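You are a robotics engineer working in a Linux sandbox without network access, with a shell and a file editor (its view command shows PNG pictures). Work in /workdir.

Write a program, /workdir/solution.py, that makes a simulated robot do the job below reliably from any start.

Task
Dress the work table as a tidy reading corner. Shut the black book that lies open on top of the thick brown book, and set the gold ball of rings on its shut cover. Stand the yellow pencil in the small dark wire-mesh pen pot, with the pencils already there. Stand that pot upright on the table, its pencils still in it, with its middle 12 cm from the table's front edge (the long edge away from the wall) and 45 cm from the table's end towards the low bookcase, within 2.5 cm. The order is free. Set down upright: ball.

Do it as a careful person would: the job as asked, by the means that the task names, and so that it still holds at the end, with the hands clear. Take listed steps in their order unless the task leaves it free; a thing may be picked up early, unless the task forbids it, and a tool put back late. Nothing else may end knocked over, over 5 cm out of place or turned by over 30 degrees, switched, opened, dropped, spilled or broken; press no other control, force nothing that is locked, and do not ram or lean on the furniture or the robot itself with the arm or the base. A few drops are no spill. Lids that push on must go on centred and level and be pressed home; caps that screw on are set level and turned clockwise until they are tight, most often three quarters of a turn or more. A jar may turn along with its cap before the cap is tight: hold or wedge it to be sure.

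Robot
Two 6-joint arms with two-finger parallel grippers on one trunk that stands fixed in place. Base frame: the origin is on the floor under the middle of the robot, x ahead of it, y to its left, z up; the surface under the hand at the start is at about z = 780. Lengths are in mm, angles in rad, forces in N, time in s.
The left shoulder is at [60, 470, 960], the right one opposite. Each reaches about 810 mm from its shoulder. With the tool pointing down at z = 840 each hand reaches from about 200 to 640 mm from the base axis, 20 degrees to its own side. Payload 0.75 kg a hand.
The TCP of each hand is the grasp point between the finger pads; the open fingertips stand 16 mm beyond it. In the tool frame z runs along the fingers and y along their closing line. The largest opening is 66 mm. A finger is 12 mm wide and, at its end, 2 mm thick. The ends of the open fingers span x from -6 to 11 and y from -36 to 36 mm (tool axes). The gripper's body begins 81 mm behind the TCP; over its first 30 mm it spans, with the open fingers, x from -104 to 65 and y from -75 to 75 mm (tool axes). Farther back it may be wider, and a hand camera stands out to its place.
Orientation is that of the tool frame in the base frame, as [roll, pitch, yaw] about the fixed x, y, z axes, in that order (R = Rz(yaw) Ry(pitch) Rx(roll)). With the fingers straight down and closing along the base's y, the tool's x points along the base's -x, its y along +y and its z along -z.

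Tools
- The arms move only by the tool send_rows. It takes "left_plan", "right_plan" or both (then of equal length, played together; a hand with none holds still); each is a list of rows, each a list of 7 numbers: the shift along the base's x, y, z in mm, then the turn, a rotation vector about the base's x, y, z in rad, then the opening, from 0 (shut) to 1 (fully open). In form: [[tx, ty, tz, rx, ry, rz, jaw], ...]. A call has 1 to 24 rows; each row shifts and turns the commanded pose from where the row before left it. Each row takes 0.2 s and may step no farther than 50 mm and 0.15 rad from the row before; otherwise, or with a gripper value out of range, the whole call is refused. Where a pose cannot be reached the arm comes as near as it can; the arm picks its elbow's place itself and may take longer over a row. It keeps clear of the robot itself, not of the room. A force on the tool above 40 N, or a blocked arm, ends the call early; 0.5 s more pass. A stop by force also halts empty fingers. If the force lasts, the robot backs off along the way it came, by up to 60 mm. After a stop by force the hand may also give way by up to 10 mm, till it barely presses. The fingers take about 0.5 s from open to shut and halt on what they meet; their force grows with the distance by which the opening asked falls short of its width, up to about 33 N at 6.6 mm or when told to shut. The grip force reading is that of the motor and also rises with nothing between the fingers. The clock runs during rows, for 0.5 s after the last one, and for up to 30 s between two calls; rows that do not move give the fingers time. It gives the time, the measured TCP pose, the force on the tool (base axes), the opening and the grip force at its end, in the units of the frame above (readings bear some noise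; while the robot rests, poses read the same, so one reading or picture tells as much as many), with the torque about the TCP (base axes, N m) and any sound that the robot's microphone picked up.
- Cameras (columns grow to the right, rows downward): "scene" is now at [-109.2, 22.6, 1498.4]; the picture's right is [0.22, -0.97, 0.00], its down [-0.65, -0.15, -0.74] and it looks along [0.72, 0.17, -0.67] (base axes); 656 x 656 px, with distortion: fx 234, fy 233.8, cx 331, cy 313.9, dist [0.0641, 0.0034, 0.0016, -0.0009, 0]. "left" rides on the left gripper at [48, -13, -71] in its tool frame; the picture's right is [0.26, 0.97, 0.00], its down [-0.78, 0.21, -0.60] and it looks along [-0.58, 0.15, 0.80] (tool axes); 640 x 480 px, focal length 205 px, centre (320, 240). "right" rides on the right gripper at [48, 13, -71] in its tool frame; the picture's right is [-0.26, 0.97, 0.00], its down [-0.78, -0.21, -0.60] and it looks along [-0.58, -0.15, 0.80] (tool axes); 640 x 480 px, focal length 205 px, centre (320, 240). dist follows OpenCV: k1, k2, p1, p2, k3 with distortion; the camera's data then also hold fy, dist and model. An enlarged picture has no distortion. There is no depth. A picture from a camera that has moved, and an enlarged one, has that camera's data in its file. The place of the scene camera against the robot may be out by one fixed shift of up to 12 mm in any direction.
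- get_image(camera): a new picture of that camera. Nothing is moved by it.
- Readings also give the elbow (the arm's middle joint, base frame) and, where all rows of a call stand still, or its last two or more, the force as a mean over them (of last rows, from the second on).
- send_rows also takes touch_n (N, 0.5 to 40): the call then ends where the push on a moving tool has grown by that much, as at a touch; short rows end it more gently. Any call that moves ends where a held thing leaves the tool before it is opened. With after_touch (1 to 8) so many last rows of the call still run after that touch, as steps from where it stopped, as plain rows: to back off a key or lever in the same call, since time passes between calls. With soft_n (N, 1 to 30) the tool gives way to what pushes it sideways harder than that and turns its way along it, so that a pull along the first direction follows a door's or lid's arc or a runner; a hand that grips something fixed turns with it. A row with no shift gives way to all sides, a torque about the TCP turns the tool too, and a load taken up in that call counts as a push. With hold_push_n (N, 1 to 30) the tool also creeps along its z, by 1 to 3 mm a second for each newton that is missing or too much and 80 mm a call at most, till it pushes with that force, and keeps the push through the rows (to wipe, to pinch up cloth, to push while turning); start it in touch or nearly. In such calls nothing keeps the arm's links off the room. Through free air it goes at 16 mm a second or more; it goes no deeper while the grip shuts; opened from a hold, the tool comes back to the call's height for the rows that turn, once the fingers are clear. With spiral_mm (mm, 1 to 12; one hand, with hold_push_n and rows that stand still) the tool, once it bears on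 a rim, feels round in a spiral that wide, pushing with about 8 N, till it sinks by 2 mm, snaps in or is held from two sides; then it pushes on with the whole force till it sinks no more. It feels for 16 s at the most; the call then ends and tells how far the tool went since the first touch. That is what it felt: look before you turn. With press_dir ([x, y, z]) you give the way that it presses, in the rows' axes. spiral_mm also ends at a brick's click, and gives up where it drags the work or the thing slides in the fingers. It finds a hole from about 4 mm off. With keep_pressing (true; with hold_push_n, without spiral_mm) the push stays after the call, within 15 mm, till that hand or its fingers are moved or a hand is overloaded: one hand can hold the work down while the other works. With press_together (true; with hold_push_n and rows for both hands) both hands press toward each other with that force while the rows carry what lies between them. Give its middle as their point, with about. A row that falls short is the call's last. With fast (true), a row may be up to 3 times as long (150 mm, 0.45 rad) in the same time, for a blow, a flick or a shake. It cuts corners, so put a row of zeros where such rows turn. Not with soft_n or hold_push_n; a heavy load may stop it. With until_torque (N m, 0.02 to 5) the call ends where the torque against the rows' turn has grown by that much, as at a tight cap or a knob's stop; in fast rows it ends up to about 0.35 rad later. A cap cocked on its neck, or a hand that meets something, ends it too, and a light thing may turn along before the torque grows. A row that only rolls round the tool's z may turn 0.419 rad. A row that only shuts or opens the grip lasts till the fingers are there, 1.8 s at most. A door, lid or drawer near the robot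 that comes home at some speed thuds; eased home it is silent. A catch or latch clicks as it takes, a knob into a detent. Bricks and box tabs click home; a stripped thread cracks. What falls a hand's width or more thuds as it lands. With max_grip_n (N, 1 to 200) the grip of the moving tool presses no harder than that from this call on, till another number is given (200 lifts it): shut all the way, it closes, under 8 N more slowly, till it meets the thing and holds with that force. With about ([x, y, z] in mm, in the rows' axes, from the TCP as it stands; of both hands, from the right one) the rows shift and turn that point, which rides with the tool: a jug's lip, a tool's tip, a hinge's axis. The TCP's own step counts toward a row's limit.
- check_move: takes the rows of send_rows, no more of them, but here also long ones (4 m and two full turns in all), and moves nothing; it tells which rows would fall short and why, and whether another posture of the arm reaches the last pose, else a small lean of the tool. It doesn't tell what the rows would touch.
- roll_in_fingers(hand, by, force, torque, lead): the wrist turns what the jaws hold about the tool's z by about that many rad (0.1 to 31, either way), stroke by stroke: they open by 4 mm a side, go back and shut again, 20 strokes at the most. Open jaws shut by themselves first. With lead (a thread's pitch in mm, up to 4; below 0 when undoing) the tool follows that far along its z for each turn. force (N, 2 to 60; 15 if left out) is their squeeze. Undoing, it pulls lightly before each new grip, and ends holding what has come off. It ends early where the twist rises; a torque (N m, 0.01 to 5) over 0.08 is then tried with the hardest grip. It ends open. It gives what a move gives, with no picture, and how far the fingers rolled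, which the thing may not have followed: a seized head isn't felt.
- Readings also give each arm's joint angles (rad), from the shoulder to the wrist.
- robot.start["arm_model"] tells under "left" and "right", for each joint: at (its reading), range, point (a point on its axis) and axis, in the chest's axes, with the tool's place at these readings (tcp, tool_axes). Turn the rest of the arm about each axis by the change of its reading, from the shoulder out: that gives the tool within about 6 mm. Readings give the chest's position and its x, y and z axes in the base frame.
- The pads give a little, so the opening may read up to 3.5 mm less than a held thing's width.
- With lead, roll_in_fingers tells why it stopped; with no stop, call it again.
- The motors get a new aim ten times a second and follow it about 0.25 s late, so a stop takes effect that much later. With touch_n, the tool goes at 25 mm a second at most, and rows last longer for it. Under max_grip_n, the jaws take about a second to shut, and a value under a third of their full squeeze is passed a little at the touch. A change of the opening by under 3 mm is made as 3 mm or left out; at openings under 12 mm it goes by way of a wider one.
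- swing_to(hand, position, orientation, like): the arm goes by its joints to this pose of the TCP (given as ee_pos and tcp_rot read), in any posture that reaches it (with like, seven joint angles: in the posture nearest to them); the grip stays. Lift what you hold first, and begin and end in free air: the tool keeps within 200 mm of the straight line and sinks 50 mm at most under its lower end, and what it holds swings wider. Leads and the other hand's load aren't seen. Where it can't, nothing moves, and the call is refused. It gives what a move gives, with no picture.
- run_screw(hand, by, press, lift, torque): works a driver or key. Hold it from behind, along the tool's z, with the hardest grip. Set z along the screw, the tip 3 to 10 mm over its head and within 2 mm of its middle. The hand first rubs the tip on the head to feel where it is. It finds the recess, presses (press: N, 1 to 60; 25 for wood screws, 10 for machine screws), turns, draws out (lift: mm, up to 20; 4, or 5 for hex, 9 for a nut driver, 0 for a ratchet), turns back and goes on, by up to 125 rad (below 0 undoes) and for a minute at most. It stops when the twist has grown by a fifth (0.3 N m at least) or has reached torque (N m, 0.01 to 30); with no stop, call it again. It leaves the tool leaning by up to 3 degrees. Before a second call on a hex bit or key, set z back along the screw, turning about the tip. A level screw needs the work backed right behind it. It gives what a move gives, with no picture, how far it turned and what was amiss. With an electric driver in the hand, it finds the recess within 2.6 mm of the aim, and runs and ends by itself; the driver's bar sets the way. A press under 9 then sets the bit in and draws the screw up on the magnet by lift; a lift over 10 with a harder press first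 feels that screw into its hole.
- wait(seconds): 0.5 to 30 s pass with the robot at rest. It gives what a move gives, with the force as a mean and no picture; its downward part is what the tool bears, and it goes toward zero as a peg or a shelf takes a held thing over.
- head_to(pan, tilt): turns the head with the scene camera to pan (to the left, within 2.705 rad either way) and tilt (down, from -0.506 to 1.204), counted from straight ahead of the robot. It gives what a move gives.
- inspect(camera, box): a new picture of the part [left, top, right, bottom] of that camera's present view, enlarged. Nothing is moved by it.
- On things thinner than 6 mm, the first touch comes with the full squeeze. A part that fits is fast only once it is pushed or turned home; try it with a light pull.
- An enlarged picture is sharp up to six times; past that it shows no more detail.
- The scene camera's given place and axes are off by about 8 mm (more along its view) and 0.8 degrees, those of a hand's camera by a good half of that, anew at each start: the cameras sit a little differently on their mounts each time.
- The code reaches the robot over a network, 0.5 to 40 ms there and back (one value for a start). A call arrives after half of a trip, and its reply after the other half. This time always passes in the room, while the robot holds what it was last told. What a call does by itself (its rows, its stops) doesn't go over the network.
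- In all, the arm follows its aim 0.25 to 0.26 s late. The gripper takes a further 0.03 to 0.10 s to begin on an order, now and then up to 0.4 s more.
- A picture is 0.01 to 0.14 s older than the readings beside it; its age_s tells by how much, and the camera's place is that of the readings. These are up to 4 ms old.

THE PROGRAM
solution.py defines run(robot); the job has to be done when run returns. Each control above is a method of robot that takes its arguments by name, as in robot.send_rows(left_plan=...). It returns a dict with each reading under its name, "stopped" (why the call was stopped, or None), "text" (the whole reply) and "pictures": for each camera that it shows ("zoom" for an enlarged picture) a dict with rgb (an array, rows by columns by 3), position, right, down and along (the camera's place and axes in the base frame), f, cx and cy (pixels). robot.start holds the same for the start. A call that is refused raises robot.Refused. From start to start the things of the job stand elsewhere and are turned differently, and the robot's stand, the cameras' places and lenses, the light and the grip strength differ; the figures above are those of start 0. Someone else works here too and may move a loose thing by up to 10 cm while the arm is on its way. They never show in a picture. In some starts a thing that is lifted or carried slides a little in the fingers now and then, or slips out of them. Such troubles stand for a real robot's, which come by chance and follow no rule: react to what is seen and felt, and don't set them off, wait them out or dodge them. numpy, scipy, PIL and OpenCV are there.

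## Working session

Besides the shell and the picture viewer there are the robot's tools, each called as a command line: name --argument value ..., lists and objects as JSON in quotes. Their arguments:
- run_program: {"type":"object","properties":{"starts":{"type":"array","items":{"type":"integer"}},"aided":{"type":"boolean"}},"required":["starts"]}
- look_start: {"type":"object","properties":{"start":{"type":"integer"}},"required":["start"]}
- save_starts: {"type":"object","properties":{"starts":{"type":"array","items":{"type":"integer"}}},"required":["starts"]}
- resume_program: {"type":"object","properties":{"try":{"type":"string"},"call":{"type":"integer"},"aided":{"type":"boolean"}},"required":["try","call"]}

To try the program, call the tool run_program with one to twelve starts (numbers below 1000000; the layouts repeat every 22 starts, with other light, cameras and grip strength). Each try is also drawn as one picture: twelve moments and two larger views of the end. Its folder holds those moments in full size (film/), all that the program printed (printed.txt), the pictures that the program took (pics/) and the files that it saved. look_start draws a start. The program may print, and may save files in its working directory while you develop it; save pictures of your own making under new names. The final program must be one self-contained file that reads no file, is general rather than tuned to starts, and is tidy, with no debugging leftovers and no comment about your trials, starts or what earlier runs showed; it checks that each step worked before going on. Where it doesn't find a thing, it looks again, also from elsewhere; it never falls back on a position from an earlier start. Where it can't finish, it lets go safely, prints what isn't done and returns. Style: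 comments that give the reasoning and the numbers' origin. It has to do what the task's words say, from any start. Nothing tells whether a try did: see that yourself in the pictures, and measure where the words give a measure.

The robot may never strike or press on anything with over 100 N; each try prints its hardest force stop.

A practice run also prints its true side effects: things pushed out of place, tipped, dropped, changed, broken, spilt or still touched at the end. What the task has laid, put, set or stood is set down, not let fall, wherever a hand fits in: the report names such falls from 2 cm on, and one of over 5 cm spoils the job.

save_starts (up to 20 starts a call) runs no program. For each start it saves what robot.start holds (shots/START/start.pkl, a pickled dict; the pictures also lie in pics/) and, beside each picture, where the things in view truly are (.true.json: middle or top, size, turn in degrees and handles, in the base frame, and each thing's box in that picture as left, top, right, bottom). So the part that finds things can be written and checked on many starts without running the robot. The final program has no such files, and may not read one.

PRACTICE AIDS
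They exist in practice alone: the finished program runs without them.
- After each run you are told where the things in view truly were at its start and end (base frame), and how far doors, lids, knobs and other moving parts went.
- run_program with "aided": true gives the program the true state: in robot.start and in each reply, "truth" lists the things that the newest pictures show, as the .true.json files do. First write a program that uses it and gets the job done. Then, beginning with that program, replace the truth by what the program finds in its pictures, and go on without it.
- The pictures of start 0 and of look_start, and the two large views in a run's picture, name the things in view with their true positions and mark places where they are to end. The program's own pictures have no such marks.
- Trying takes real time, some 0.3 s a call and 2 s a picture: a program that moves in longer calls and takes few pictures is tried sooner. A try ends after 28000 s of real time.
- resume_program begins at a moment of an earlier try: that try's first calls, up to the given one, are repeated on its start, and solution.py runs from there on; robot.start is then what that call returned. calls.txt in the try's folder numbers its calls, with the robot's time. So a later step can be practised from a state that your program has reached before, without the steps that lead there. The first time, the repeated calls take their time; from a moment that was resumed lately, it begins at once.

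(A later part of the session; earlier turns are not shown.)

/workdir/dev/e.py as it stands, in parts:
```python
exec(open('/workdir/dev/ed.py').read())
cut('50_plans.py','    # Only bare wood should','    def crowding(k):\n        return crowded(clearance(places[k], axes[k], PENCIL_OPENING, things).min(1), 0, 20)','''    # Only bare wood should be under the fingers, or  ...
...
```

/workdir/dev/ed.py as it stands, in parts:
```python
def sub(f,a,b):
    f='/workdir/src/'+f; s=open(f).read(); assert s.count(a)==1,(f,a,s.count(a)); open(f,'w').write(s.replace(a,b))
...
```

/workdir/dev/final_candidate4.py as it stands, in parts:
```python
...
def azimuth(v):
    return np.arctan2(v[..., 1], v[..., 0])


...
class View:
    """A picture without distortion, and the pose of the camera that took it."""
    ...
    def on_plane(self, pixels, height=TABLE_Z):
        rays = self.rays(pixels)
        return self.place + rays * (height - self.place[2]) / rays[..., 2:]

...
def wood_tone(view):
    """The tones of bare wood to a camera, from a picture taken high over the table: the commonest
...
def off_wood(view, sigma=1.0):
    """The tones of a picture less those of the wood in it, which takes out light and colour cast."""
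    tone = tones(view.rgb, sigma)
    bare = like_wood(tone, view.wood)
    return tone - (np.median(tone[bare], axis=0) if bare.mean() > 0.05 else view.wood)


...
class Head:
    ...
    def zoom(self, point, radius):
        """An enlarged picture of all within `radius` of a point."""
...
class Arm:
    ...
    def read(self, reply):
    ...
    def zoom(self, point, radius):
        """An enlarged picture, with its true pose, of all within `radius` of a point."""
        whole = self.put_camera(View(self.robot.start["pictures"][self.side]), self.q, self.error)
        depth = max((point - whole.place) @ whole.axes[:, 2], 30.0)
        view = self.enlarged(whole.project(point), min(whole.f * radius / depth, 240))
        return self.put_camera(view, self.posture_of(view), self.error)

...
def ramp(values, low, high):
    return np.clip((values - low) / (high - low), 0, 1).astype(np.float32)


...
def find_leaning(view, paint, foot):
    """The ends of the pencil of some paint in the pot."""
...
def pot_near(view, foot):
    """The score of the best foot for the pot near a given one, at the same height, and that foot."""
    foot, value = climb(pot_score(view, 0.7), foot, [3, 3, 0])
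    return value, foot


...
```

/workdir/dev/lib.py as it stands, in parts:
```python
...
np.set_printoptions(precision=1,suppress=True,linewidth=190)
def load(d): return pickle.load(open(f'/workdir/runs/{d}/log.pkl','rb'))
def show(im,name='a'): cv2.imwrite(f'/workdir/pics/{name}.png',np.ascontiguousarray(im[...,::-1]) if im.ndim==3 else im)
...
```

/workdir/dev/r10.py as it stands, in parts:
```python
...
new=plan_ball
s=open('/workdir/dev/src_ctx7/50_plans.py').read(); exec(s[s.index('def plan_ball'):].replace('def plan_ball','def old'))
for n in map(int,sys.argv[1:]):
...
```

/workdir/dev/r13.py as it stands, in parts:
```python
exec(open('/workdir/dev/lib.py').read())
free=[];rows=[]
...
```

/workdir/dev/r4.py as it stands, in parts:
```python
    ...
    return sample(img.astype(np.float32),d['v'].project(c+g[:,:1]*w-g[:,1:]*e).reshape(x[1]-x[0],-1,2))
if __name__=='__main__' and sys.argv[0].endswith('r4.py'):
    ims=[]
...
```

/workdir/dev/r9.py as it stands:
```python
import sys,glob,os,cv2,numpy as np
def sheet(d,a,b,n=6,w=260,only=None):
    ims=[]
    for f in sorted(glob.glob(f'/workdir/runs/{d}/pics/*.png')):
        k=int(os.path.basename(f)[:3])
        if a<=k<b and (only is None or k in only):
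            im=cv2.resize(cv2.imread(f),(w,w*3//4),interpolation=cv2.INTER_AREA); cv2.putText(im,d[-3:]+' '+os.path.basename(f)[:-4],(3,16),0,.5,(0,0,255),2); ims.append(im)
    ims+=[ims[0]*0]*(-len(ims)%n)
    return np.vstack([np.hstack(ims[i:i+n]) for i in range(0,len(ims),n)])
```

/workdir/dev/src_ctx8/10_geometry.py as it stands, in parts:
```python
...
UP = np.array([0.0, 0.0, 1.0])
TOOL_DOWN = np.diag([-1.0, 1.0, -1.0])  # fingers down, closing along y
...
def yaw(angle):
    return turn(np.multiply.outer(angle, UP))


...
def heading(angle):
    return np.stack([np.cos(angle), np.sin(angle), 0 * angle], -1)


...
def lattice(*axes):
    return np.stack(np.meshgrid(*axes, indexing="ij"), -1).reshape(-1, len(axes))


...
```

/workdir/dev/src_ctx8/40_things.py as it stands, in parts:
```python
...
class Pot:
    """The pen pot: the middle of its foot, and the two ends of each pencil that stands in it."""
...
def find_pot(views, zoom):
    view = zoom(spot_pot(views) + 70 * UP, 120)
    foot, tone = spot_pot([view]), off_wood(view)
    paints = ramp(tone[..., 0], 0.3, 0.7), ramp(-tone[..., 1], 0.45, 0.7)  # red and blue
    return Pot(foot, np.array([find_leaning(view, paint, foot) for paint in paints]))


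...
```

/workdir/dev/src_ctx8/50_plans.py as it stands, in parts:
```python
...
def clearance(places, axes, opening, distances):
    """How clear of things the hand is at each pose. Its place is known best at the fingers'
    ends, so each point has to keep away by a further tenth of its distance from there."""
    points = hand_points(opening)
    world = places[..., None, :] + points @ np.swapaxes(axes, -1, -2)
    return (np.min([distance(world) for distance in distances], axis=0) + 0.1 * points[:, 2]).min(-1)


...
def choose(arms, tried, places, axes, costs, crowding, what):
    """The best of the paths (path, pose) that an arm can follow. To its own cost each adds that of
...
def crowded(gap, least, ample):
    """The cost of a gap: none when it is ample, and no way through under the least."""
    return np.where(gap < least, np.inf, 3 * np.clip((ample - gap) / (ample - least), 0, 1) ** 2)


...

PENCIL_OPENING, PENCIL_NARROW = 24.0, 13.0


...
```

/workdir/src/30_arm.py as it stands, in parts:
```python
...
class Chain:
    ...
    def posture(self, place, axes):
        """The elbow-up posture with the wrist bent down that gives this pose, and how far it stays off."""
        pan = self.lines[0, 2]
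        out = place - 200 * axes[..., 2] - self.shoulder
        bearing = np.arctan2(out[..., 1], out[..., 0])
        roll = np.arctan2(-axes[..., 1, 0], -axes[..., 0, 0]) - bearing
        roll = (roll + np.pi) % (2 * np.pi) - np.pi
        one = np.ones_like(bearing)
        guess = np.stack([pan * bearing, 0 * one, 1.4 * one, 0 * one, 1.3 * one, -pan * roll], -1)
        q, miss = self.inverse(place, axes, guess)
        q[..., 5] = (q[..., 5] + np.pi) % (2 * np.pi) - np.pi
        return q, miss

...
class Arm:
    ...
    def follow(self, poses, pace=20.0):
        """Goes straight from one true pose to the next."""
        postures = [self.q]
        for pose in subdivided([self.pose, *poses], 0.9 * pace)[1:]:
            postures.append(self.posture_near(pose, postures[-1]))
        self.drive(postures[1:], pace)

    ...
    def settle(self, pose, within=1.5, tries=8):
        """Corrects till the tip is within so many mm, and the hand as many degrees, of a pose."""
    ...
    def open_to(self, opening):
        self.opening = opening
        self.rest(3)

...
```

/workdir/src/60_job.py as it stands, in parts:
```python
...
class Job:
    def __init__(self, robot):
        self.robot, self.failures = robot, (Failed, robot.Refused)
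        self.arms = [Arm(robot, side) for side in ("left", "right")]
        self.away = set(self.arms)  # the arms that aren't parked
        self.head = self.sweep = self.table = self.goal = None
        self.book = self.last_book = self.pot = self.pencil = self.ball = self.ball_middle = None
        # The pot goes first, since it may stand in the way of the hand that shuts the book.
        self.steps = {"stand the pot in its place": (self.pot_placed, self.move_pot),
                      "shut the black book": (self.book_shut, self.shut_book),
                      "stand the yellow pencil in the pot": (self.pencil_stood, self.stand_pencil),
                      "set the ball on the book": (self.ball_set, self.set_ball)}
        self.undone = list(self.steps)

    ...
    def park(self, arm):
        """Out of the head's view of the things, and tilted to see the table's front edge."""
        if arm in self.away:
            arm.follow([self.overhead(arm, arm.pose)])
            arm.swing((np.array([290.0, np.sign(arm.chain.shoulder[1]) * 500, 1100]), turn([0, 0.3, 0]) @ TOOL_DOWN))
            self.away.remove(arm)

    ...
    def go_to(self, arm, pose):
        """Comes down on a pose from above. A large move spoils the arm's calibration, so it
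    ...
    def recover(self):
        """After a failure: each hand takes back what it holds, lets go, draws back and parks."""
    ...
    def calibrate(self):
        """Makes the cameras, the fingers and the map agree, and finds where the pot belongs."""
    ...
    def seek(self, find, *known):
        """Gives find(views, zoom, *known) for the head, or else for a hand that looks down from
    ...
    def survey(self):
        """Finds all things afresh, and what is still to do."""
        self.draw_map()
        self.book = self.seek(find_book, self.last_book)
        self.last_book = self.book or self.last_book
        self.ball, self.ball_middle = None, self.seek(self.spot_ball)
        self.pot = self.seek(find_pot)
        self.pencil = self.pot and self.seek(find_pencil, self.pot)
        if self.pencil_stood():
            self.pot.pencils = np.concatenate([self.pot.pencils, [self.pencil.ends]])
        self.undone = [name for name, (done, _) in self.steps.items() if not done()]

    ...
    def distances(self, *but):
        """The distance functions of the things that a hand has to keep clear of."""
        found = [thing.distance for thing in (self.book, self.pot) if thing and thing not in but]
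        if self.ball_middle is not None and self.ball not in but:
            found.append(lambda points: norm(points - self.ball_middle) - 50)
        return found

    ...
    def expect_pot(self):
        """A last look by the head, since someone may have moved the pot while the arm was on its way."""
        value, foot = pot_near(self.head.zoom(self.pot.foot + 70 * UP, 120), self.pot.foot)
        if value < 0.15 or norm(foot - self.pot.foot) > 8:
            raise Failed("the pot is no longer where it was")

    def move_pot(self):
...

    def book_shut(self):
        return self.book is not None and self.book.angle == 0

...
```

```bash
cd /workdir && for d in 034_start232 034_start235; do ls runs/$d/pics | grep png | tr '\n' ' ' | cut -c300-; echo; done
```

```text
m.png 058_zoom.png 060_zoom.png 061_zoom.png 066_left.png 069_left.png 070_zoom.png 074_zoom.png 083_left.png 106_zoom.png 107_zoom.png 108_zoom.png 109_zoom.png 110_zoom.png 111_zoom.png 112_zoom.png 118_left.png 121_left.png 122_zoom.png 128_zoom.png 137_left.png 150_zoom.png 151_zoom.png 152_zoom.png 153_zoom.png 154_zoom.png 156_zoom.png 157_zoom.png 163_left.png 166_left.png 170_zoom.png 177_left.png 185_zoom.png 186_zoom.png 187_zoom.png 188_zoom.png 189_zoom.png 190_zoom.png 192_zoom.png 196_left.png 200_left.png 201_zoom.png 218_left.png 219_zoom.png 222_left.png 224_zoom.png 232_zoom.png 233_zoom.png 234_zoom.png 235_zoom.png 236_zoom.png 237_zoom.png 238_zoom.png 243_right.png 244_zoom.png 248_right.png 252_right.png 253_zoom.png 257_zoom.png 267_right.png 271_right.png 272_zoom.png 277_right.png 278_zoom.png 292_zoom.png 293_zoom.png 294_zoom.png 295_zoom.png 296_zoom.png 297_zoom.png 298_zoom.png 303_right.png 304_zoom.png 

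m.png 056_zoom.png 058_zoom.png 059_zoom.png 064_left.png 067_left.png 068_zoom.png 072_zoom.png 081_left.png 102_zoom.png 103_zoom.png 104_zoom.png 105_zoom.png 106_zoom.png 107_zoom.png 108_zoom.png 113_left.png 116_left.png 117_zoom.png 123_zoom.png 129_left.png 143_zoom.png 144_zoom.png 145_zoom.png 146_zoom.png 147_zoom.png 148_zoom.png 149_zoom.png 154_right.png 157_right.png 161_zoom.png 169_right.png 177_zoom.png 178_zoom.png 179_zoom.png 180_zoom.png 181_zoom.png 183_zoom.png 184_zoom.png 188_left.png 192_left.png 193_zoom.png 208_left.png 209_zoom.png 212_left.png 219_zoom.png 227_zoom.png 228_zoom.png 229_zoom.png 230_zoom.png 231_zoom.png 232_zoom.png 233_zoom.png 237_right.png 238_zoom.png 243_right.png 246_right.png 247_zoom.png 250_zoom.png 256_right.png 260_right.png 261_zoom.png 265_right.png 266_zoom.png 280_zoom.png 281_zoom.png 282_zoom.png 283_zoom.png 284_zoom.png 286_zoom.png 287_zoom.png 291_right.png 292_zoom.png 
```

```bash
cd /workdir && python - <<'E'
exec(open('dev/r9.py').read())
a=sheet('034_start232',0,400,5,320,only=[74,83,110,128,296]); b=sheet('034_start235',0,400,5,320,only=[72,81,106,123,284])
cv2.imwrite('pics/a.png',np.vstack([a,b]))
E
grep -n "class Pot" -A150 src/40_things.py | head -230
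```

```text
183:class Pot:
184-    """The pen pot: the middle of its foot, and the two ends of each pencil that stands in it."""
185-
186-    RADIUS, HEIGHT, FLOOR = 38.5, 98.0, 3.0  # to the middle of the rim's wire; it is 80 across
187-
188-    def __init__(self, foot, pencils):
189-        self.foot, self.pencils = foot, pencils
190-
191-    def pencil_distance(self, points):
192-        return np.min([line_distance(points, *ends) for ends in self.pencils], axis=0) - Pencil.RADIUS
193-
194-    def distance(self, points):
195-        local = points - self.foot
196-        body = np.maximum(norm(local[..., :2]) - 40, local[..., 2] - self.HEIGHT)
197-        return np.minimum(body, self.pencil_distance(points))
198-
199-
200-def leaning(foot, x):
201-    """The ends of pencils in the pot at `foot` that reach from the foot of its wall at one
202-    heading over its rim at another."""
203-    low = foot + 32 * heading(x[..., 0]) + 6 * UP
204-    return low, low + 2 * Pencil.HALF * unit(foot + 32 * heading(x[..., 1]) + Pot.HEIGHT * UP - low)
205-
206-
207-def find_leaning(view, paint, foot):
208-    """The ends of the pencil of some paint in the pot."""
209-    scale = view.f / norm(foot - view.place)
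210-    paint, shares = blur(paint, 2 * scale), np.linspace(0.14, 0.9, 40)[:, None]
211-
212-    def score(x):
213-        low, high = leaning(foot, x)
214-        pixels = view.project(low[:, None] + shares * (high - low)[:, None])
215-        painted = (sample(paint, pixels).mean(1) - 0.1) * norm(pixels[:, -1] - pixels[:, 0]) / scale
216-        # A pencil slides until it lies nearly right across the pot.
217-        return painted - 15 * (1 + np.cos(x[:, 1] - x[:, 0]))
218-
219-    tried = lattice(*[np.arange(0, 2 * np.pi, 0.1)] * 2)
220-    return leaning(foot, climb(score, tried[score(tried).argmax()], [0.05, 0.05], 1)[0])
221-
222-
223-def pot_score(view, sigma):
224-    """Gives a score for feet of the pot: a grey wire circle above a dark grey disc."""
225-    tone = off_wood(view, sigma)
226-    grey = ramp(-tone[..., 0] - tone[..., 1], 0.05, 0.3)
227-    dark = ramp(-tone[..., 2], 0.4, 0.9)
228-    out = ring(1.0, 40)[0]
229-    wire = blur(grey * (0.5 + 0.5 * dark), sigma)
230-    floor = blur(grey * dark, sigma)
231-
232-    def score(feet):
233-        def at(image, radius, height):
234-            return sample(image, view.project(feet[:, None] + radius * out + height * UP))
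235-
236-        rim = at(wire, Pot.RADIUS, Pot.HEIGHT - 2) - at(wire, Pot.RADIUS + 7, Pot.HEIGHT - 2)
237-        foot = at(floor, Pot.RADIUS - 6, 3) - at(floor, Pot.RADIUS + 7, 3)
238-        return np.sqrt(np.maximum(rim.mean(1), 0) * np.maximum(foot.mean(1), 0))
239-
240-    return score
241-
242-
243-def pot_near(view, foot):
244-    """The score of the best foot for the pot near a given one, at the same height, and that foot."""
245-    foot, value = climb(pot_score(view, 0.7), foot, [3, 3, 0])
246-    return value, foot
247-
248-
249-def spot_pot(views):
250-    """Where the pot's foot is on the table."""
251-    found = [(0.0, None)]
252-    for view in views:
253-        feet = map_points(lattice(np.arange(0, MAP_SHAPE[0], 5), np.arange(0, MAP_SHAPE[1], 5)))
254-        feet = feet[view.shows(view.project(feet)) & view.shows(view.project(feet + Pot.HEIGHT * UP))]
255-        if len(feet):
256-            found.append(pot_near(view, feet[pot_score(view, 1.5)(feet).argmax()]))
257-    value, foot = max(found, key=lambda one: one[0])
258-    if value < 0.25:
259-        raise Failed("the pen pot is not in view")
260-    return foot
261-
262-
263-def find_pot(views, zoom):
264-    view = zoom(spot_pot(views) + 70 * UP, 120)
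265-    foot, tone = spot_pot([view]), off_wood(view)
266-    paints = ramp(tone[..., 0], 0.3, 0.7), ramp(-tone[..., 1], 0.45, 0.7)  # red and blue
267-    return Pot(foot, np.array([find_leaning(view, paint, foot) for paint in paints]))
268-
269-
270-class Pencil:
271-    """The yellow pencil: its middle, and the direction of its point."""
272-
273-    HALF, RADIUS = 86.0, 4.0
274-
275-    def __init__(self, middle, direction):
276-        self.middle, self.direction = middle, direction
277-        self.ends = middle + np.outer([-self.HALF, self.HALF], direction)
278-        self.stands = abs(direction[2]) > 0.5
279-
280-    def moved(self, old, new):
281-        """Where it is after the hand that holds it has gone from one pose to another."""
282-        spin = new[1] @ old[1].T
283-        return Pencil(new[0] + spin @ (self.middle - old[0]), spin @ self.direction)
284-
285-
286-def pencil_cues(view):
287-    """Its paint is yellower than the wood, and less red than wood or cloth even where it glints."""
288-    tone = off_wood(view, 0.7)
289-    paint = ramp(-tone[..., 0], 0.02, 0.1) * ramp(tone[..., 1], -0.08, 0.0) + ramp(tone[..., 1], 0.1, 0.6)
290-    paint *= ramp(tone[..., 0], -0.35, -0.22) * ramp(tone[..., 2], -0.9, -0.5)  # neither green nor dark
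291-    rubber = ramp(tone[..., 0], 0.05, 0.2) * ramp(-tone[..., 1], -0.1, 0.05)
292-    return paint, rubber
293-
294-
295-def pencil_score(view):
296-    """Gives a score for the pencil's middles and directions, about 1 where it is. From the middle,
297-    paint runs from -62 to 70 with ferrule and bare wood beyond, and the rubber sits at -81."""
298-    paint, rubber = [blur(cue, 1.0) for cue in pencil_cues(view)]
299-    along = np.concatenate([np.linspace(-60, 68, 33), [-68, 76, -81]])[:, None]
300-
301-    def score(middles, directions):
302-        points = middles[:, None] + along * directions[:, None]
303-        aside = unit(np.cross(directions[:, None], points - view.place))
304-        on, left, right = [sum(sample(paint, view.project(points + (d + e) * aside)) for e in (-2, 2)) / 2
305-                           for d in (0, -9, 9)]
306-        ridge = np.maximum(on - (left + right) / 2 - abs(left - right) / 4, -0.2)
307-        return (0.5 * ridge[:, :-3].mean(1) - 0.04 * ridge[:, -3:-1].sum(1)
308-                + 0.15 * sample(rubber, view.project(points[:, -1])))
309-
310-    return score
311-
312-
313-def lying_pencil(view, pot):
314-    """The best score for a pencil that lies on the table clear of the pot, and that pencil."""
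315-    height, score = TABLE_Z + Pencil.RADIUS, pencil_score(view)
316-    paint = on_map(view, pencil_cues(view)[0], height)
317-    narrow = (cv2.morphologyEx(paint, cv2.MORPH_TOPHAT, disc(7)) > 0.55).astype(np.uint8)
318-    lines = cv2.HoughLinesP(narrow, 1, np.pi / 180, 45, minLineLength=50, maxLineGap=4)
319-    if lines is None:
320-        return 0.0, None
321-
322-    def placed(x):
323-        return x * [1, 1, 0] + height * UP, heading(x[..., 2])
324-
325-    def possible(x):
326-        middles, directions = placed(x)
327-        along = np.clip(((pot.foot - middles) * directions).sum(1, keepdims=True), -Pencil.HALF, Pencil.HALF)
328-        return score(middles, directions) * (norm(middles + along * directions - pot.foot) > Pot.RADIUS - 6)
329-
330-    ends = map_points(lines.reshape(-1, 2, 2)[:200, :, ::-1], height)
331-    tried = np.array([[*((a + b) / 2 + slide * unit(b - a))[:2], azimuth(sign * (b - a))]
332-                      for a, b in ends for sign in (-1, 1) for slide in range(-48, 49, 4)])
333-    x, value = climb(possible, tried[possible(tried).argmax()], [3, 3, 0.04])
```

View /workdir/pics/a.png

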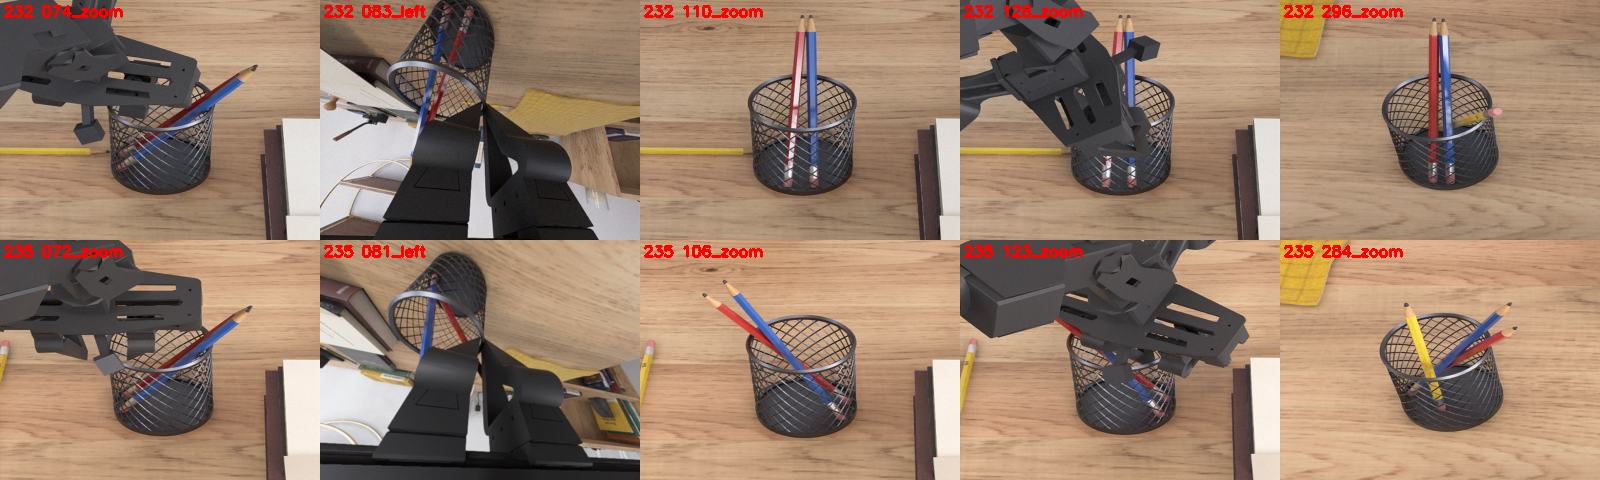

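```bash
cd /workdir && grep -n "class View" -A62 src/10_geometry.py | head -100; grep -n "def off_wood" -B16 -A14 src/*.py | cut -d- -f2- | cut -c1-140; cat runs/041_start242/pics/134_zoom.json
```

```text
122:class View:
123-    """A picture without distortion, and the pose of the camera that took it."""
124-
125-    def __init__(self, picture):
126-        self.rgb = picture["rgb"]
127-        self.place = np.array(picture["position"], float)
128-        axes = np.column_stack([picture["right"], picture["down"], picture["along"]])
129-        self.axes = Rotation.from_matrix(axes).as_matrix()
130-        self.f = picture["f"]
131-        self.centre = np.array([picture["cx"], picture["cy"]])
132-        self.free = np.ones(self.rgb.shape[:2], np.float32)
133-        self.wood = None  # the tones that the table has to this camera
134-
135-    def hide(self, corners):
136-        """Marks what a convex body with these corners covers as not in sight."""
137-        cv2.fillConvexPoly(self.free, cv2.convexHull(self.project(corners).astype(np.int32)), 0)
138-
139-    def project(self, points):
140-        local = (points - self.place) @ self.axes
141-        return local[..., :2] / np.maximum(local[..., 2:], 1.0) * self.f + self.centre
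142-
143-    def rays(self, pixels):
144-        flat = (pixels - self.centre) / self.f
145-        return np.concatenate([flat, np.ones_like(flat[..., :1])], -1) @ self.axes.T
146-
147-    def on_plane(self, pixels, height=TABLE_Z):
148-        rays = self.rays(pixels)
149-        return self.place + rays * (height - self.place[2]) / rays[..., 2:]
150-
151-    def shows(self, pixels):
152-        return sample(self.free, pixels) > 0.99
153-
154-    def across(self, points, directions):
155-        """Pixels of points on lines, and the unit normals of those lines in the picture."""
156-        pixels = self.project(points)
157-        along = unit(self.project(points + 0.1 * directions) - pixels)
158-        return pixels, np.stack([-along[..., 1], along[..., 0]], -1)
159-
160-
161-def sample(image, pixels):
162-    """Values of a float image at sub-pixel places of any array shape; zero outside."""
163-    flat = pixels.reshape(-1, 2).astype(np.float32)
164-    count = len(flat)
165-    # remap wants a two-dimensional list of places with sides under 32768.
166-    flat = np.concatenate([flat, np.zeros((1024 - count % 1024, 2), np.float32)])
167-    values = cv2.remap(image, flat.reshape(-1, 1024, 2), None, cv2.INTER_LINEAR)
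168-    return values.reshape(-1, *image.shape[2:])[:count].reshape(pixels.shape[:-1] + image.shape[2:])
169-
170-
171-def blur(image, sigma):
172-    return cv2.GaussianBlur(image.astype(np.float32), (0, 0), sigma)
173-
174-
175-def disc(radius):
176-    return cv2.getStructuringElement(cv2.MORPH_ELLIPSE, (2 * radius + 1, 2 * radius + 1))
177-
178-
179-def tones(rgb, sigma=1.0):
180-    """Log red/green, log green/blue and log green: a colour cast or the exposure only shifts them."""
181-    logs = np.log(blur(rgb, sigma) + 4)
182-    return np.stack([logs[..., 0] - logs[..., 1], logs[..., 1] - logs[..., 2], logs[..., 1]], -1)
183-
184-
53-    pixels = view.project(lattice(np.arange(280, 620, 10), np.arange(-700, 500, 10), [TABLE_Z]))
54-    tone = sample(tones(view.rgb, 1.5), pixels[view.shows(pixels)])
55-    warm = (tone[:, 0] + tone[:, 1] > 0.15) & (tone[:, 1] < 0.45) & (tone[:, 2] > 4.3)
56-    if warm.sum() < 100:
57-        raise Failed("the table is not in view")
58-    return np.median(tone[warm], axis=0)
59-
60-
61-def like_wood(tone, wood):
62-    """The grain, glints and soft shadows stay within these shifts of tone; the things don't."""
63-    shift = tone - wood
64-    # In a bright picture the wood's red is cut off at 255, so red/green falls as green rises.
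65-    shift[..., 0] = tone[..., 0] - np.minimum(wood[0], np.log(255 + 4) - tone[..., 2])
66-    return np.all((shift > [-0.11, -0.075, -0.7]) & (shift < [0.11, 0.15, 0.6]), axis=-1)
67-
68-
src/20_table.py:69:def off_wood(view, sigma=1.0):
70-    """The tones of a picture less those of the wood in it, which takes out light and colour cast."""
71-    tone = tones(view.rgb, sigma)
72-    bare = like_wood(tone, view.wood)
73-    return tone - (np.median(tone[bare], axis=0) if bare.mean() > 0.05 else view.wood)
74-
75-
76-def grain(views):
77-    """A map of the wood's fine pattern at even contrast, zero elsewhere, and where the wood is."""
78-    rgb, seen = mosaic(views)
79-    wood = seen & like_wood(tones(rgb, 1.5), views[0].wood)
80-    wood = cv2.morphologyEx(wood.astype(np.uint8), cv2.MORPH_CLOSE, disc(2))
81-    wood = cv2.erode(wood, disc(2)).astype(np.float32)
82-
83-    def smooth(image, sigma):
{"position": [-115.3, 0.1, 1485.1], "right": [0.0012, -1.0, 0.0], "down": [-0.7642, -0.0009, -0.645], "along": [0.645, 0.0007, -0.7642], "f": 2192.4, "cx": 882.8, "cy": 242.2, "age_s": 0.035}
```

```bash
cd /workdir && cat > dev/lean.py <<'E'
exec(open('/workdir/dev/lib.py').read())
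import os
def view_of(p):
    j=json.load(open(p[:-4]+'.json')); j['rgb']=cv2.imread(p)[...,::-1].copy(); return View(j)
def pots(d):
    out=[]; wood=None
    for p in sorted(glob.glob(f'/workdir/runs/{d}/pics/*zoom.png')):
        j=json.load(open(p[:-4]+'.json'))
        if j['position'][2]<1400: continue
        v=view_of(p)
        if wood is None: wood=wood_tone(v)
        v.wood=wood
        c=v.on_plane(np.array(v.rgb.shape[1::-1])/2.,850); half=v.rgb.shape[0]/2/v.f*((c-v.place)@v.axes[:,2])
        if not 112<half<126: continue
        try:
            val,foot=pot_near(v,c-70*UP)
            if val<0.25: continue
            out.append((os.path.basename(p)[:3],v,foot))
        except Failed: pass
    return out
if __name__=='__main__':
    D={}
    for d in sorted(os.listdir('/workdir/runs')):
        if int(d[:3]) in (22,23,25,29,31,32,33,34,41):
            D[d]=pots(d); s=''
            for n,v,foot in D[d]:
                tone=off_wood(v); paints = ramp(tone[..., 0], 0.3, 0.7), ramp(-tone[..., 1], 0.45, 0.7)
                P=np.array([find_leaning(v,p,foot) for p in paints])
                s+=' %d,%d'%tuple(np.degrees(azimuth(P[:,0]-foot)))
            print(d[4:].replace('start',''),s,flush=True)
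    pickle.dump({d:[(n,dict(v.__dict__,VIEW=1,free=0),f) for n,v,f in x] for d,x in D.items()},open('/workdir/dev/pots.pkl','wb'))
E
timeout 560 python dev/lean.py
```

```text
32  67,100 67,98 70,100 65,94 65,94 65,94 65,94 65,94 65,95 63,90 63,90 63,90 63,90
33  65,100 65,100 75,105 74,101 74,101 84,108 74,100 74,100 74,100 74,100 75,104 77,104 75,105 77,104
35  73,105 73,105 74,105 65,98 65,98 65,98 65,98 65,98 65,98 70,81 68,83 70,81 68,81
37  75,107 75,107 77,107 70,97 70,97 70,97 70,97 71,95 71,97 71,95 71,97
39  71,100 71,98 71,100 71,103 70,98 71,103 70,98 71,101 71,101 71,101 71,101
40  70,103 71,103 77,105 71,113 71,113 68,110 71,113 70,103 70,103 70,103 70,103
42  73,103 73,103 73,103 63,91 64,91 63,93 64,91 64,91 64,91 65,93 64,91
43  71,105 71,105 74,107 70,101 71,103 71,103 70,101 67,18 67,18 67,17 67,17
110  71,101 71,101 71,101 70,94 70,94 70,94 70,94 70,94 71,95 71,95 71,95 70,95
112  71,103 71,103 75,107 70,107 70,108 70,107 68,107 70,108 70,107 70,107 70,107 71,107
113  73,104 73,104 74,104 64,88 65,90 64,90 64,88 64,90 64,20 70,20 64,20 65,17
115  75,104 74,104 77,105 78,113 78,113 78,114 78,113 78,114 80,24 80,24 80,24 80,24
118  67,98 67,98 75,104 60,91 60,90 60,90 60,91 60,90 60,90 60,91 73,74 73,74 73,74 73,73
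119  70,94 70,94 71,101 67,90 68,87 67,90 67,90 68,90 68,22 68,22 68,22 68,22
122  74,104 74,104 74,104 64,93 64,93 63,94 63,93 64,93 60,14 58,14 58,14 58,14
124  67,100 67,100 68,100 65,100 65,100 65,100 61,94 65,100 65,80 67,84 67,84 68,84
126  68,98 70,98 80,108 68,104 70,104 70,104 70,104 70,104 81,105 81,104 83,104 81,104
129  73,94 73,94 74,101 37,85 37,87 37,87 37,87 37,87 37,87 37,87 37,87 35,85
137  73,101 73,101 73,101 71,104 71,104 71,104 71,104 71,104 73,105 71,105 73,105 73,105
159  71,101 71,101 73,101 68,103 68,103 68,103 68,103 68,101 71,105 71,105 71,105 71,105
200  73,103 68,101 68,100 67,104 67,104 67,104 67,104 67,104 71,111 71,111 73,111 71,111
201  71,104 71,104 70,101 64,97 65,98 65,97 64,97 64,97 68,100 68,100 68,100 80,104
202  65,100 65,100 67,100 60,90 60,90 60,90 60,90 60,91 58,85 58,85 58,85 58,85
203  68,95 68,95 70,101 68,98 68,98 68,97 68,98 68,98 68,93 68,93 68,93 67,91
204  74,103 74,103 73,103 68,103 68,103 68,103 68,103 67,103 67,95 67,97 67,95 67,97
205  67,100 67,100 77,105 71,108 71,108 71,108 71,108 73,108 74,107 74,107 78,111 74,108
206  73,104 74,104 74,103 65,93 65,94 65,94 65,94 65,93 65,94 65,94 67,93 67,93 67,93 65,93
207  70,94 70,94 71,95 67,91 67,91 67,91 67,91 67,91 22,81 22,81 22,81 22,80
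208  74,105 74,107 73,104 65,94 65,94 65,94 65,94 65,94 67,94 61,91 67,94 61,91
209  75,105 75,105 75,105 65,98 65,98 65,98 65,98 65,98 67,103 68,104 67,103 73,107
210  70,103 70,103 77,107 67,98 67,98 67,98 65,98 67,97 60,14 60,14 60,14 60,14
211  70,103 71,103 71,103 65,98 65,98 65,98 65,98 65,98 65,98 68,101 68,15 68,15 68,15 68,15
212  74,107 74,107 73,104 67,104 68,104 67,104 68,104 70,105 70,25 71,24 74,24 68,25
213  75,107 75,105 75,107 77,107 78,107 77,107 78,107 78,107 83,107 81,107 81,107 81,107
214  73,103 73,103 48,104 67,101 63,95 67,101 64,95 64,95 64,95 64,95 64,95 64,95
215  73,101 73,104 74,105 65,103 65,103 67,104 67,104 65,103 67,24 67,24 67,24 67,24
216  71,104 71,104 77,105 88,114 88,114 88,114 88,114 88,114 88,114 90,114 88,114 88,114 87,114 88,114
217  71,100 71,100 74,104 81,110 81,110 90,114 81,108 81,108 81,108 81,108 81,108 81,108 90,114 80,107 91,113 80,107 91,113
218  70,100 70,101 71,101 68,101 68,101 68,101 68,100 68,100 63,21 63,21 63,21 64,21
219  70,101 70,103 71,104 67,98 67,98 67,98 67,98 67,98 67,20 67,20 67,20 67,20
220  70,95 70,95 73,104 68,97 67,97 67,97 68,97 67,97 70,94 70,94 70,95 70,94
221  71,103 73,103 78,108 61,83 61,84 60,83 61,83 61,83 61,83 61,83 67,81 67,81 67,81 67,81
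222  70,101 70,101 77,107 68,101 70,101 68,101 70,101 70,101 70,101 70,101 70,101 71,101
223  68,100 68,100 68,98 75,104 75,104 75,104 75,104 75,104 73,103 74,103 73,103 73,103
225  73,103 73,103 74,104 70,104 70,104 70,104 70,104 70,104 73,97 73,97 73,97 73,97
227  71,103 71,103 70,101 70,107 70,107 70,107 70,107 70,107 70,107 70,107 63,87 63,88 63,87 63,88
230  71,104 71,104 73,104 75,101 75,103 77,103 77,103 75,101 77,103 77,103 77,103 77,103
232  68,103 68,103 73,104 153,-166 153,-166 1,-165 163,-166 163,-166 163,-166 163,-166 163,-166 161,-175 160,-175 160,-175 160,-175
235  71,103 71,103 90,121 -82,-120 -82,-120 -74,-113 60,77 60,77 60,77 60,77 64,84 64,90 64,88 64,90 64,90
239  71,95 71,95 73,95 100,124 100,124 100,126 90,118 90,118 90,118 90,118 91,118 91,117 88,116 91,117 90,116
240  71,103 71,103 77,105 64,90 65,90 64,90 64,90 65,90 68,80 68,81 73,84 68,81
241  68,100 68,100 68,98 65,97 68,100 67,98 67,100 65,97 67,100 67,100 63,20 63,20 63,20 63,20
242  71,95 71,95 73,95 -33,-80 -33,-80 -33,-80 -33,-80 -33,-80 -34,-82 -34,-82 -34,-82 -34,-82
243  70,103 70,103 73,105 65,98 65,98 65,98 65,98 67,100 68,31 67,30 68,31 68,31
244  75,105 75,105 91,75 71,95 71,95 71,95 71,95 71,97 68,93 67,93 68,93 67,93
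245  68,100 68,100 74,107 67,95 67,95 67,94 67,95 67,94 64,17 64,17 64,17 64,17 64,17 64,17
```

```bash
cd /workdir && sed -n 1,120p src/10_geometry.py
```

```text
"""Dresses the work table as a reading corner.

The head camera maps the table's wood grain, and each hand finds its true pose by matching its own
pictures against that map. Four steps follow, each chosen after a fresh look at all the things:

- the pen pot is pinched by its wall and set in its place;
- the open fingers, used as a fork, carry the black book's cover over;
- the yellow pencil is picked up and stood in the pot;
- the ball is pinched by one of its rings and stood upright on the shut cover.

A step that the next look doesn't show as done is tried again, from another side where there is one.
"""

from contextlib import suppress

import cv2
import numpy as np
from scipy.optimize import least_squares
from scipy.spatial import cKDTree
from scipy.spatial.transform import Rotation

# Lengths are in mm and angles in rad unless a name or comment says degrees.
TABLE_Z = 780.0
UP = np.array([0.0, 0.0, 1.0])
TOOL_DOWN = np.diag([-1.0, 1.0, -1.0])  # fingers down, closing along y


class Failed(Exception):
    """A step did not work; the text says how."""


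# ---------------------------------------------------------------- geometry

def turn(vector):
    return Rotation.from_rotvec(np.reshape(vector, (-1, 3))).as_matrix().reshape(*np.shape(vector), 3)


def turn_vector(matrix):
    return Rotation.from_matrix(matrix.reshape(-1, 3, 3)).as_rotvec().reshape(matrix.shape[:-1])


def yaw(angle):
    return turn(np.multiply.outer(angle, UP))


def norm(v):
    return np.linalg.norm(v, axis=-1)


def unit(v):
    v = np.asarray(v, float)
    return v / np.maximum(norm(v), 1e-9)[..., None]


def heading(angle):
    return np.stack([np.cos(angle), np.sin(angle), 0 * angle], -1)


def azimuth(v):
    return np.arctan2(v[..., 1], v[..., 0])


def tool_frame(along, closing):
    """Tool axes with the fingers along `along`, closing as nearly along `closing` as can be."""
    z = unit(along)
    x = unit(np.cross(closing, z))
    return np.stack(np.broadcast_arrays(x, np.cross(z, x), z), -1)


def shortest_turn(a, b):
    """The rotation that takes one unit vector to another."""
    return turn(unit(np.cross(a, b)) * np.arccos(np.clip(a @ b, -1, 1)))


def spun(matrices, vectors):
    return (matrices @ vectors[..., None])[..., 0]


def frames_round(lines):
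    """For each unit vector, three axes (as rows) of which it is the third."""
    first = unit(np.cross(lines, [0.3, 0.5, 0.81]))
    return np.stack([first, np.cross(lines, first), lines], -2)


def between(a, b, share):
    """The pose (place, axes) that lies `share` of the way from pose a to pose b."""
    return a[0] + share * (b[0] - a[0]), turn(share * turn_vector(b[1] @ a[1].T)) @ a[1]


def apart(a, b):
    """The distance between two poses; a rad counts as 250 mm."""
    return max(norm(b[0] - a[0]), 250 * norm(turn_vector(b[1] @ a[1].T)))


def subdivided(poses, step):
    """The same path, with poses put in so that none is over `step` apart from the next."""
    path = list(poses[:1])
    for a, b in zip(poses, poses[1:]):
        count = int(apart(a, b) / step) + 1
        path += [between(a, b, (k + 1) / count) for k in range(count)]
    return path


def lattice(*axes):
    return np.stack(np.meshgrid(*axes, indexing="ij"), -1).reshape(-1, len(axes))


def box_distance(points, origin, axes, low, high):
    """The distance from a box that spans `low` to `high` along the axes (rows); negative inside."""
    local = (points - origin) @ np.transpose(axes)
    beyond = np.maximum(np.subtract(low, local), local - high)
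    return norm(np.maximum(beyond, 0)) + np.minimum(beyond.max(-1), 0)


def line_distance(points, a, b):
    share = np.clip((points - a) @ (b - a) / ((b - a) @ (b - a)), 0, 1)
    return norm(points - a - share[..., None] * (b - a))


# ---------------------------------------------------------------- pictures
```

```bash
cd /workdir && python - <<'E'
exec(open('/workdir/dev/ed.py').read())
sub('10_geometry.py','''def tool_frame(along, closing):''','''def wrapped(angle):
    return (angle + np.pi) % (2 * np.pi) - np.pi


def tool_frame(along, closing):''')
sub('10_geometry.py','''pictures against that map. Four steps follow, each chosen after a fresh look at all the things:

- the pen pot is pinched by its wall and set in its place;
''','''pictures against that map. The steps follow, each chosen after a fresh look at all the things:

- the pen pot is pinched by its wall and set in its place;
- if a jolt has thrown its pencils round, a finger leads them back along the rim;
''')
sub('30_arm.py','''        roll = np.arctan2(-axes[..., 1, 0], -axes[..., 0, 0]) - bearing
        roll = (roll + np.pi) % (2 * np.pi) - np.pi
''','''        roll = wrapped(np.arctan2(-axes[..., 1, 0], -axes[..., 0, 0]) - bearing)
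''')
sub('30_arm.py','''        q[..., 5] = (q[..., 5] + np.pi) % (2 * np.pi) - np.pi''','''        q[..., 5] = wrapped(q[..., 5])''')
sub('40_things.py','''        self.foot, self.pencils = foot, pencils

''','''        self.foot, self.pencils = foot, pencils

    @property
    def leans(self):
        """The headings from its middle to the tops of the red and the blue pencil."""
        return azimuth(self.pencils[:2, 1] - self.foot)

''')
sub('50_plans.py','''PENCIL_OPENING, PENCIL_NARROW = 24.0, 13.0
''','''def plan_leaning(arms, pot, lean, things):
    """Shut fingers go round 10 over and 10 outside the rim, where the pencils lean out, and push
    them along to the heading `lean`. The poses: above the start, round (ten), back, and above that."""
    tried = lattice([-1, 1], [0.6, 0.9, 1.2], np.arange(-np.pi, np.pi, np.pi / 6))
    way, run_up, bearing = tried.T[:, :, None]
    to_go = wrapped(lean - pot.leans)
    arc = (way * to_go[abs(to_go) >= min(0.6, abs(to_go).max())] % (2 * np.pi)).max(1, keepdims=True) + run_up
    short = np.hstack([arc * [1, *np.linspace(1, 0, 10)], np.full((len(arc), 2), 0.3)])
    places = pot.foot + (Pot.RADIUS + 10) * heading(lean - way * short) + (Pot.HEIGHT + 10) * UP
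    places[:, [0, -1]] += 70 * UP
    axes = np.repeat(yaw(bearing) @ TOOL_DOWN, places.shape[1], 1)

    def crowding(k):
        return (crowded(clearance(places[k, :2], axes[k, :2], 0.0, [pot.pencil_distance]).min(1), 0, 15)
                + crowded(clearance(places[k], axes[k], 0.0, things + [off_robot]).min(1), 0, 20))

    return choose(arms, tried, places, axes, arc[:, 0], crowding, "the pot's pencils")


PENCIL_OPENING, PENCIL_NARROW = 24.0, 13.0
''')
sub('60_job.py','''        self.head = self.sweep = self.table = self.goal = None
''','''        self.head = self.sweep = self.table = self.goal = self.first_lean = None
''')
sub('60_job.py','''                      "shut the black book": (self.book_shut, self.shut_book),
''','''                      "lean the pot's pencils as they were": (self.pencils_kept, self.lean_pencils),
                      "shut the black book": (self.book_shut, self.shut_book),
''')
sub('60_job.py','''        self.pencil = self.pot and self.seek(find_pencil, self.pot)
''','''        if self.pot and self.first_lean is None:
            self.first_lean = azimuth(heading(self.pot.leans).sum(0))
        self.pencil = self.pot and self.seek(find_pencil, self.pot)
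''')
sub('60_job.py','''    def book_shut(self):
''','''    def pencils_kept(self):
        """A swing by 1 rad takes their ends about 5 cm from where they were in the pot."""
        return self.pot is None or abs(wrapped(self.pot.leans - self.first_lean)).mean() < 0.9

    def lean_pencils(self):
        plan = plan_leaning(self.arms, self.pot, self.first_lean, self.distances(self.pot))
        arm, (above, start, *way, off) = plan.arm, plan.poses
        arm.open_to(0.0)
        self.go_to(arm, above)
        arm.settle(above, 3.0, 3)
        self.expect_pot()
        arm.follow([start], 8)
        arm.settle(start, 3.0, 3)
        arm.follow(way, 5)
        arm.follow([off], 8)

    def book_shut(self):
''')
E
cat > dev/sweep.py <<'E'

def tell(job,robot,what):
    r=robot.inspect(camera='scene',box=[200,220,370,390])
    T=[t for t in (r['truth']['things'] if isinstance(r['truth'],dict) else r['truth']) if t['name'] in('pen pot','pencil') and t['centre'][2]>800]
    p=[t for t in T if t['name']=='pen pot'][0]
    print(what,p['centre'],p['yaw'],[((np.array(t['centre'])-p['centre']).astype(int).tolist(),t['yaw']) for t in T if t is not p],'tops',np.degrees(job.pot.leans),'lows',np.degrees(azimuth(job.pot.pencils[:,0]-job.pot.foot)),job.pencils_kept())
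def look(job):
    for arm in job.arms: job.park(arm)
    job.pot=find_pot(job.sweep,job.head.zoom)
def go(robot):
    job=Job(robot); job.calibrate(); job.survey(); job.move_pot(); look(job); tell(job,robot,'moved')
    first=job.first_lean
    for t in (np.pi,0,2.0,0,-2.6,0):
        job.first_lean=first+t
        try: job.lean_pencils()
        except Failed as e: print(e); job.recover()
        look(job); tell(job,robot,'to %d'%np.degrees(wrapped(first+t)))
E
./mk sweep
```

```text
ok 2142 lines
```

run_program --starts '[0]' --aided true

```text
start 0: the program crashed; ended at 118 s after 82 calls; force stops 0; side effects: none; picture: runs/045_start0/film.png
truly, at the start (base frame, mm): pencil middle [575.0, 253.0, 784.0], turned -160.0 degrees; pen pot middle [580.0, 100.0, 829.0], turned -90.0 degrees; cover of marsh and meadowsweet middle [399.0, -102.0, 859.0], turned to 163.7 degrees (shut 0.0, open 185.0); ring ball ornament middle [319.0, -166.0, 828.0], turned -158.0 degrees; book middle [529.0, -101.0, 825.0], turned -90.0 degrees; work table top top [666.0, -50.0, 780.0], turned -90.0 degrees; inner swivel ring middle [319.0, -166.0, 828.0], turned to -0.0 degrees (shut 0.0, open 360.0); middle swivel ring middle [319.0, -166.0, 828.0], turned to -0.0 degrees (shut 0.0, open 360.0); outer swivel ring middle [319.0, -166.0, 828.0], turned to -0.0 degrees (shut 0.0, open 360.0); pages of marsh and meadowsweet middle [527.0, -101.0, 833.0], turned to -0.0 degrees (shut 0.0, open 180.0); cover of the far side of the moor middle [524.0, -100.0, 819.0], turned to -0.0 degrees (shut 0.0, open 185.0); pencil middle [570.0, 84.0, 857.0], turned -91.0 degrees; pencil middle [583.0, 83.0, 856.0], turned -99.0 degrees
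truly, at the end (base frame, mm): pencil middle [575.0, 253.0, 784.0], turned -160.0 degrees; pen pot middle [370.0, 197.0, 829.0], turned -93.0 degrees; cover of marsh and meadowsweet middle [399.0, -102.0, 859.0], turned to 163.7 degrees (shut 0.0, open 185.0); ring ball ornament middle [319.0, -166.0, 828.0], turned -158.0 degrees; book middle [529.0, -101.0, 825.0], turned -90.0 degrees; work table top top [666.0, -50.0, 780.0], turned -90.0 degrees; spray bottle trigger middle [592.0, -710.0, 1005.0], turned to -0.0 degrees (shut 0.0, open 20.0); pencil middle [359.0, 182.0, 856.0], turned -97.0 degrees; spray bottle middle [580.0, -675.0, 915.0], turned 110.0 degrees; pencil middle [372.0, 180.0, 856.0], turned -104.0 degrees; sponge middle [570.0, -525.0, 796.0]; inner swivel ring middle [319.0, -166.0, 828.0], turned to -0.0 degrees (shut 0.0, open 360.0); middle swivel ring middle [319.0, -166.0, 828.0], turned to -0.0 degrees (shut 0.0, open 360.0); outer swivel ring middle [319.0, -166.0, 828.0], turned to -0.0 degrees (shut 0.0, open 360.0)
truly, parts that move: cover of marsh and meadowsweet turns from 0 (shut) to 185 (open) degrees: 163.7 at the start, 163.7 to 163.7 on the way, 163.7 at the end; inner swivel ring turns from 0 (shut) to 360 (open) degrees: -0 at the start, -0 to -0 on the way, -0 at the end; middle swivel ring turns from 0 (shut) to 360 (open) degrees: -0 at the start, -0 to -0 on the way, -0 at the end; outer swivel ring turns from 0 (shut) to 360 (open) degrees: -0 at the start, -0 to -0 on the way, -0 at the end; pages of marsh and meadowsweet turns from 0 (shut) to 180 (open) degrees: -0 at the start, -0 to -0 on the way, -0 at the end; cover of the far side of the moor turns from 0 (shut) to 185 (open) degrees: -0 at the start, -0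 to -0 on the way, -0 at the end; spray bottle trigger turns from 0 (shut) to 20 (open) degrees: -0 at the start, -0 to -0 on the way, -0 at the end; pages of the far side of the moor turns from 0 (shut) to 180 (open) degrees: -0 at the start, -0 to -0 on the way, -0 at the end
Traceback (most recent call last):
  File "solution.py", line 2124, in run
    try: go(robot)
         ~~^^^^^^^
  File "solution.py", line 2136, in go
    job=Job(robot); job.calibrate(); job.survey(); job.move_pot(); look(job); tell(job,robot,'moved')
                                                                   ~~~~^^^^^
  File "solution.py", line 2134, in look
    job.pot=find_pot(job.sweep,job.head.zoom)
            ~~~~~~~~^^^^^^^^^^^^^^^^^^^^^^^^^
  File "solution.py", line 1078, in find_pot
    foot, tone = spot_pot([view]), off_wood(view)
                 ~~~~~~~~^^^^^^^^
  File "solution.py", line 1072, in spot_pot
    raise Failed("the pen pot is not in view")
<run_path>.Failed: the pen pot is not in view
```

```bash
cd /workdir && sed -i 's/    for arm in job.arms: job.park(arm)/    job.draw_map()/' dev/sweep.py && ./mk sweep
```

```text
ok 2142 lines
```

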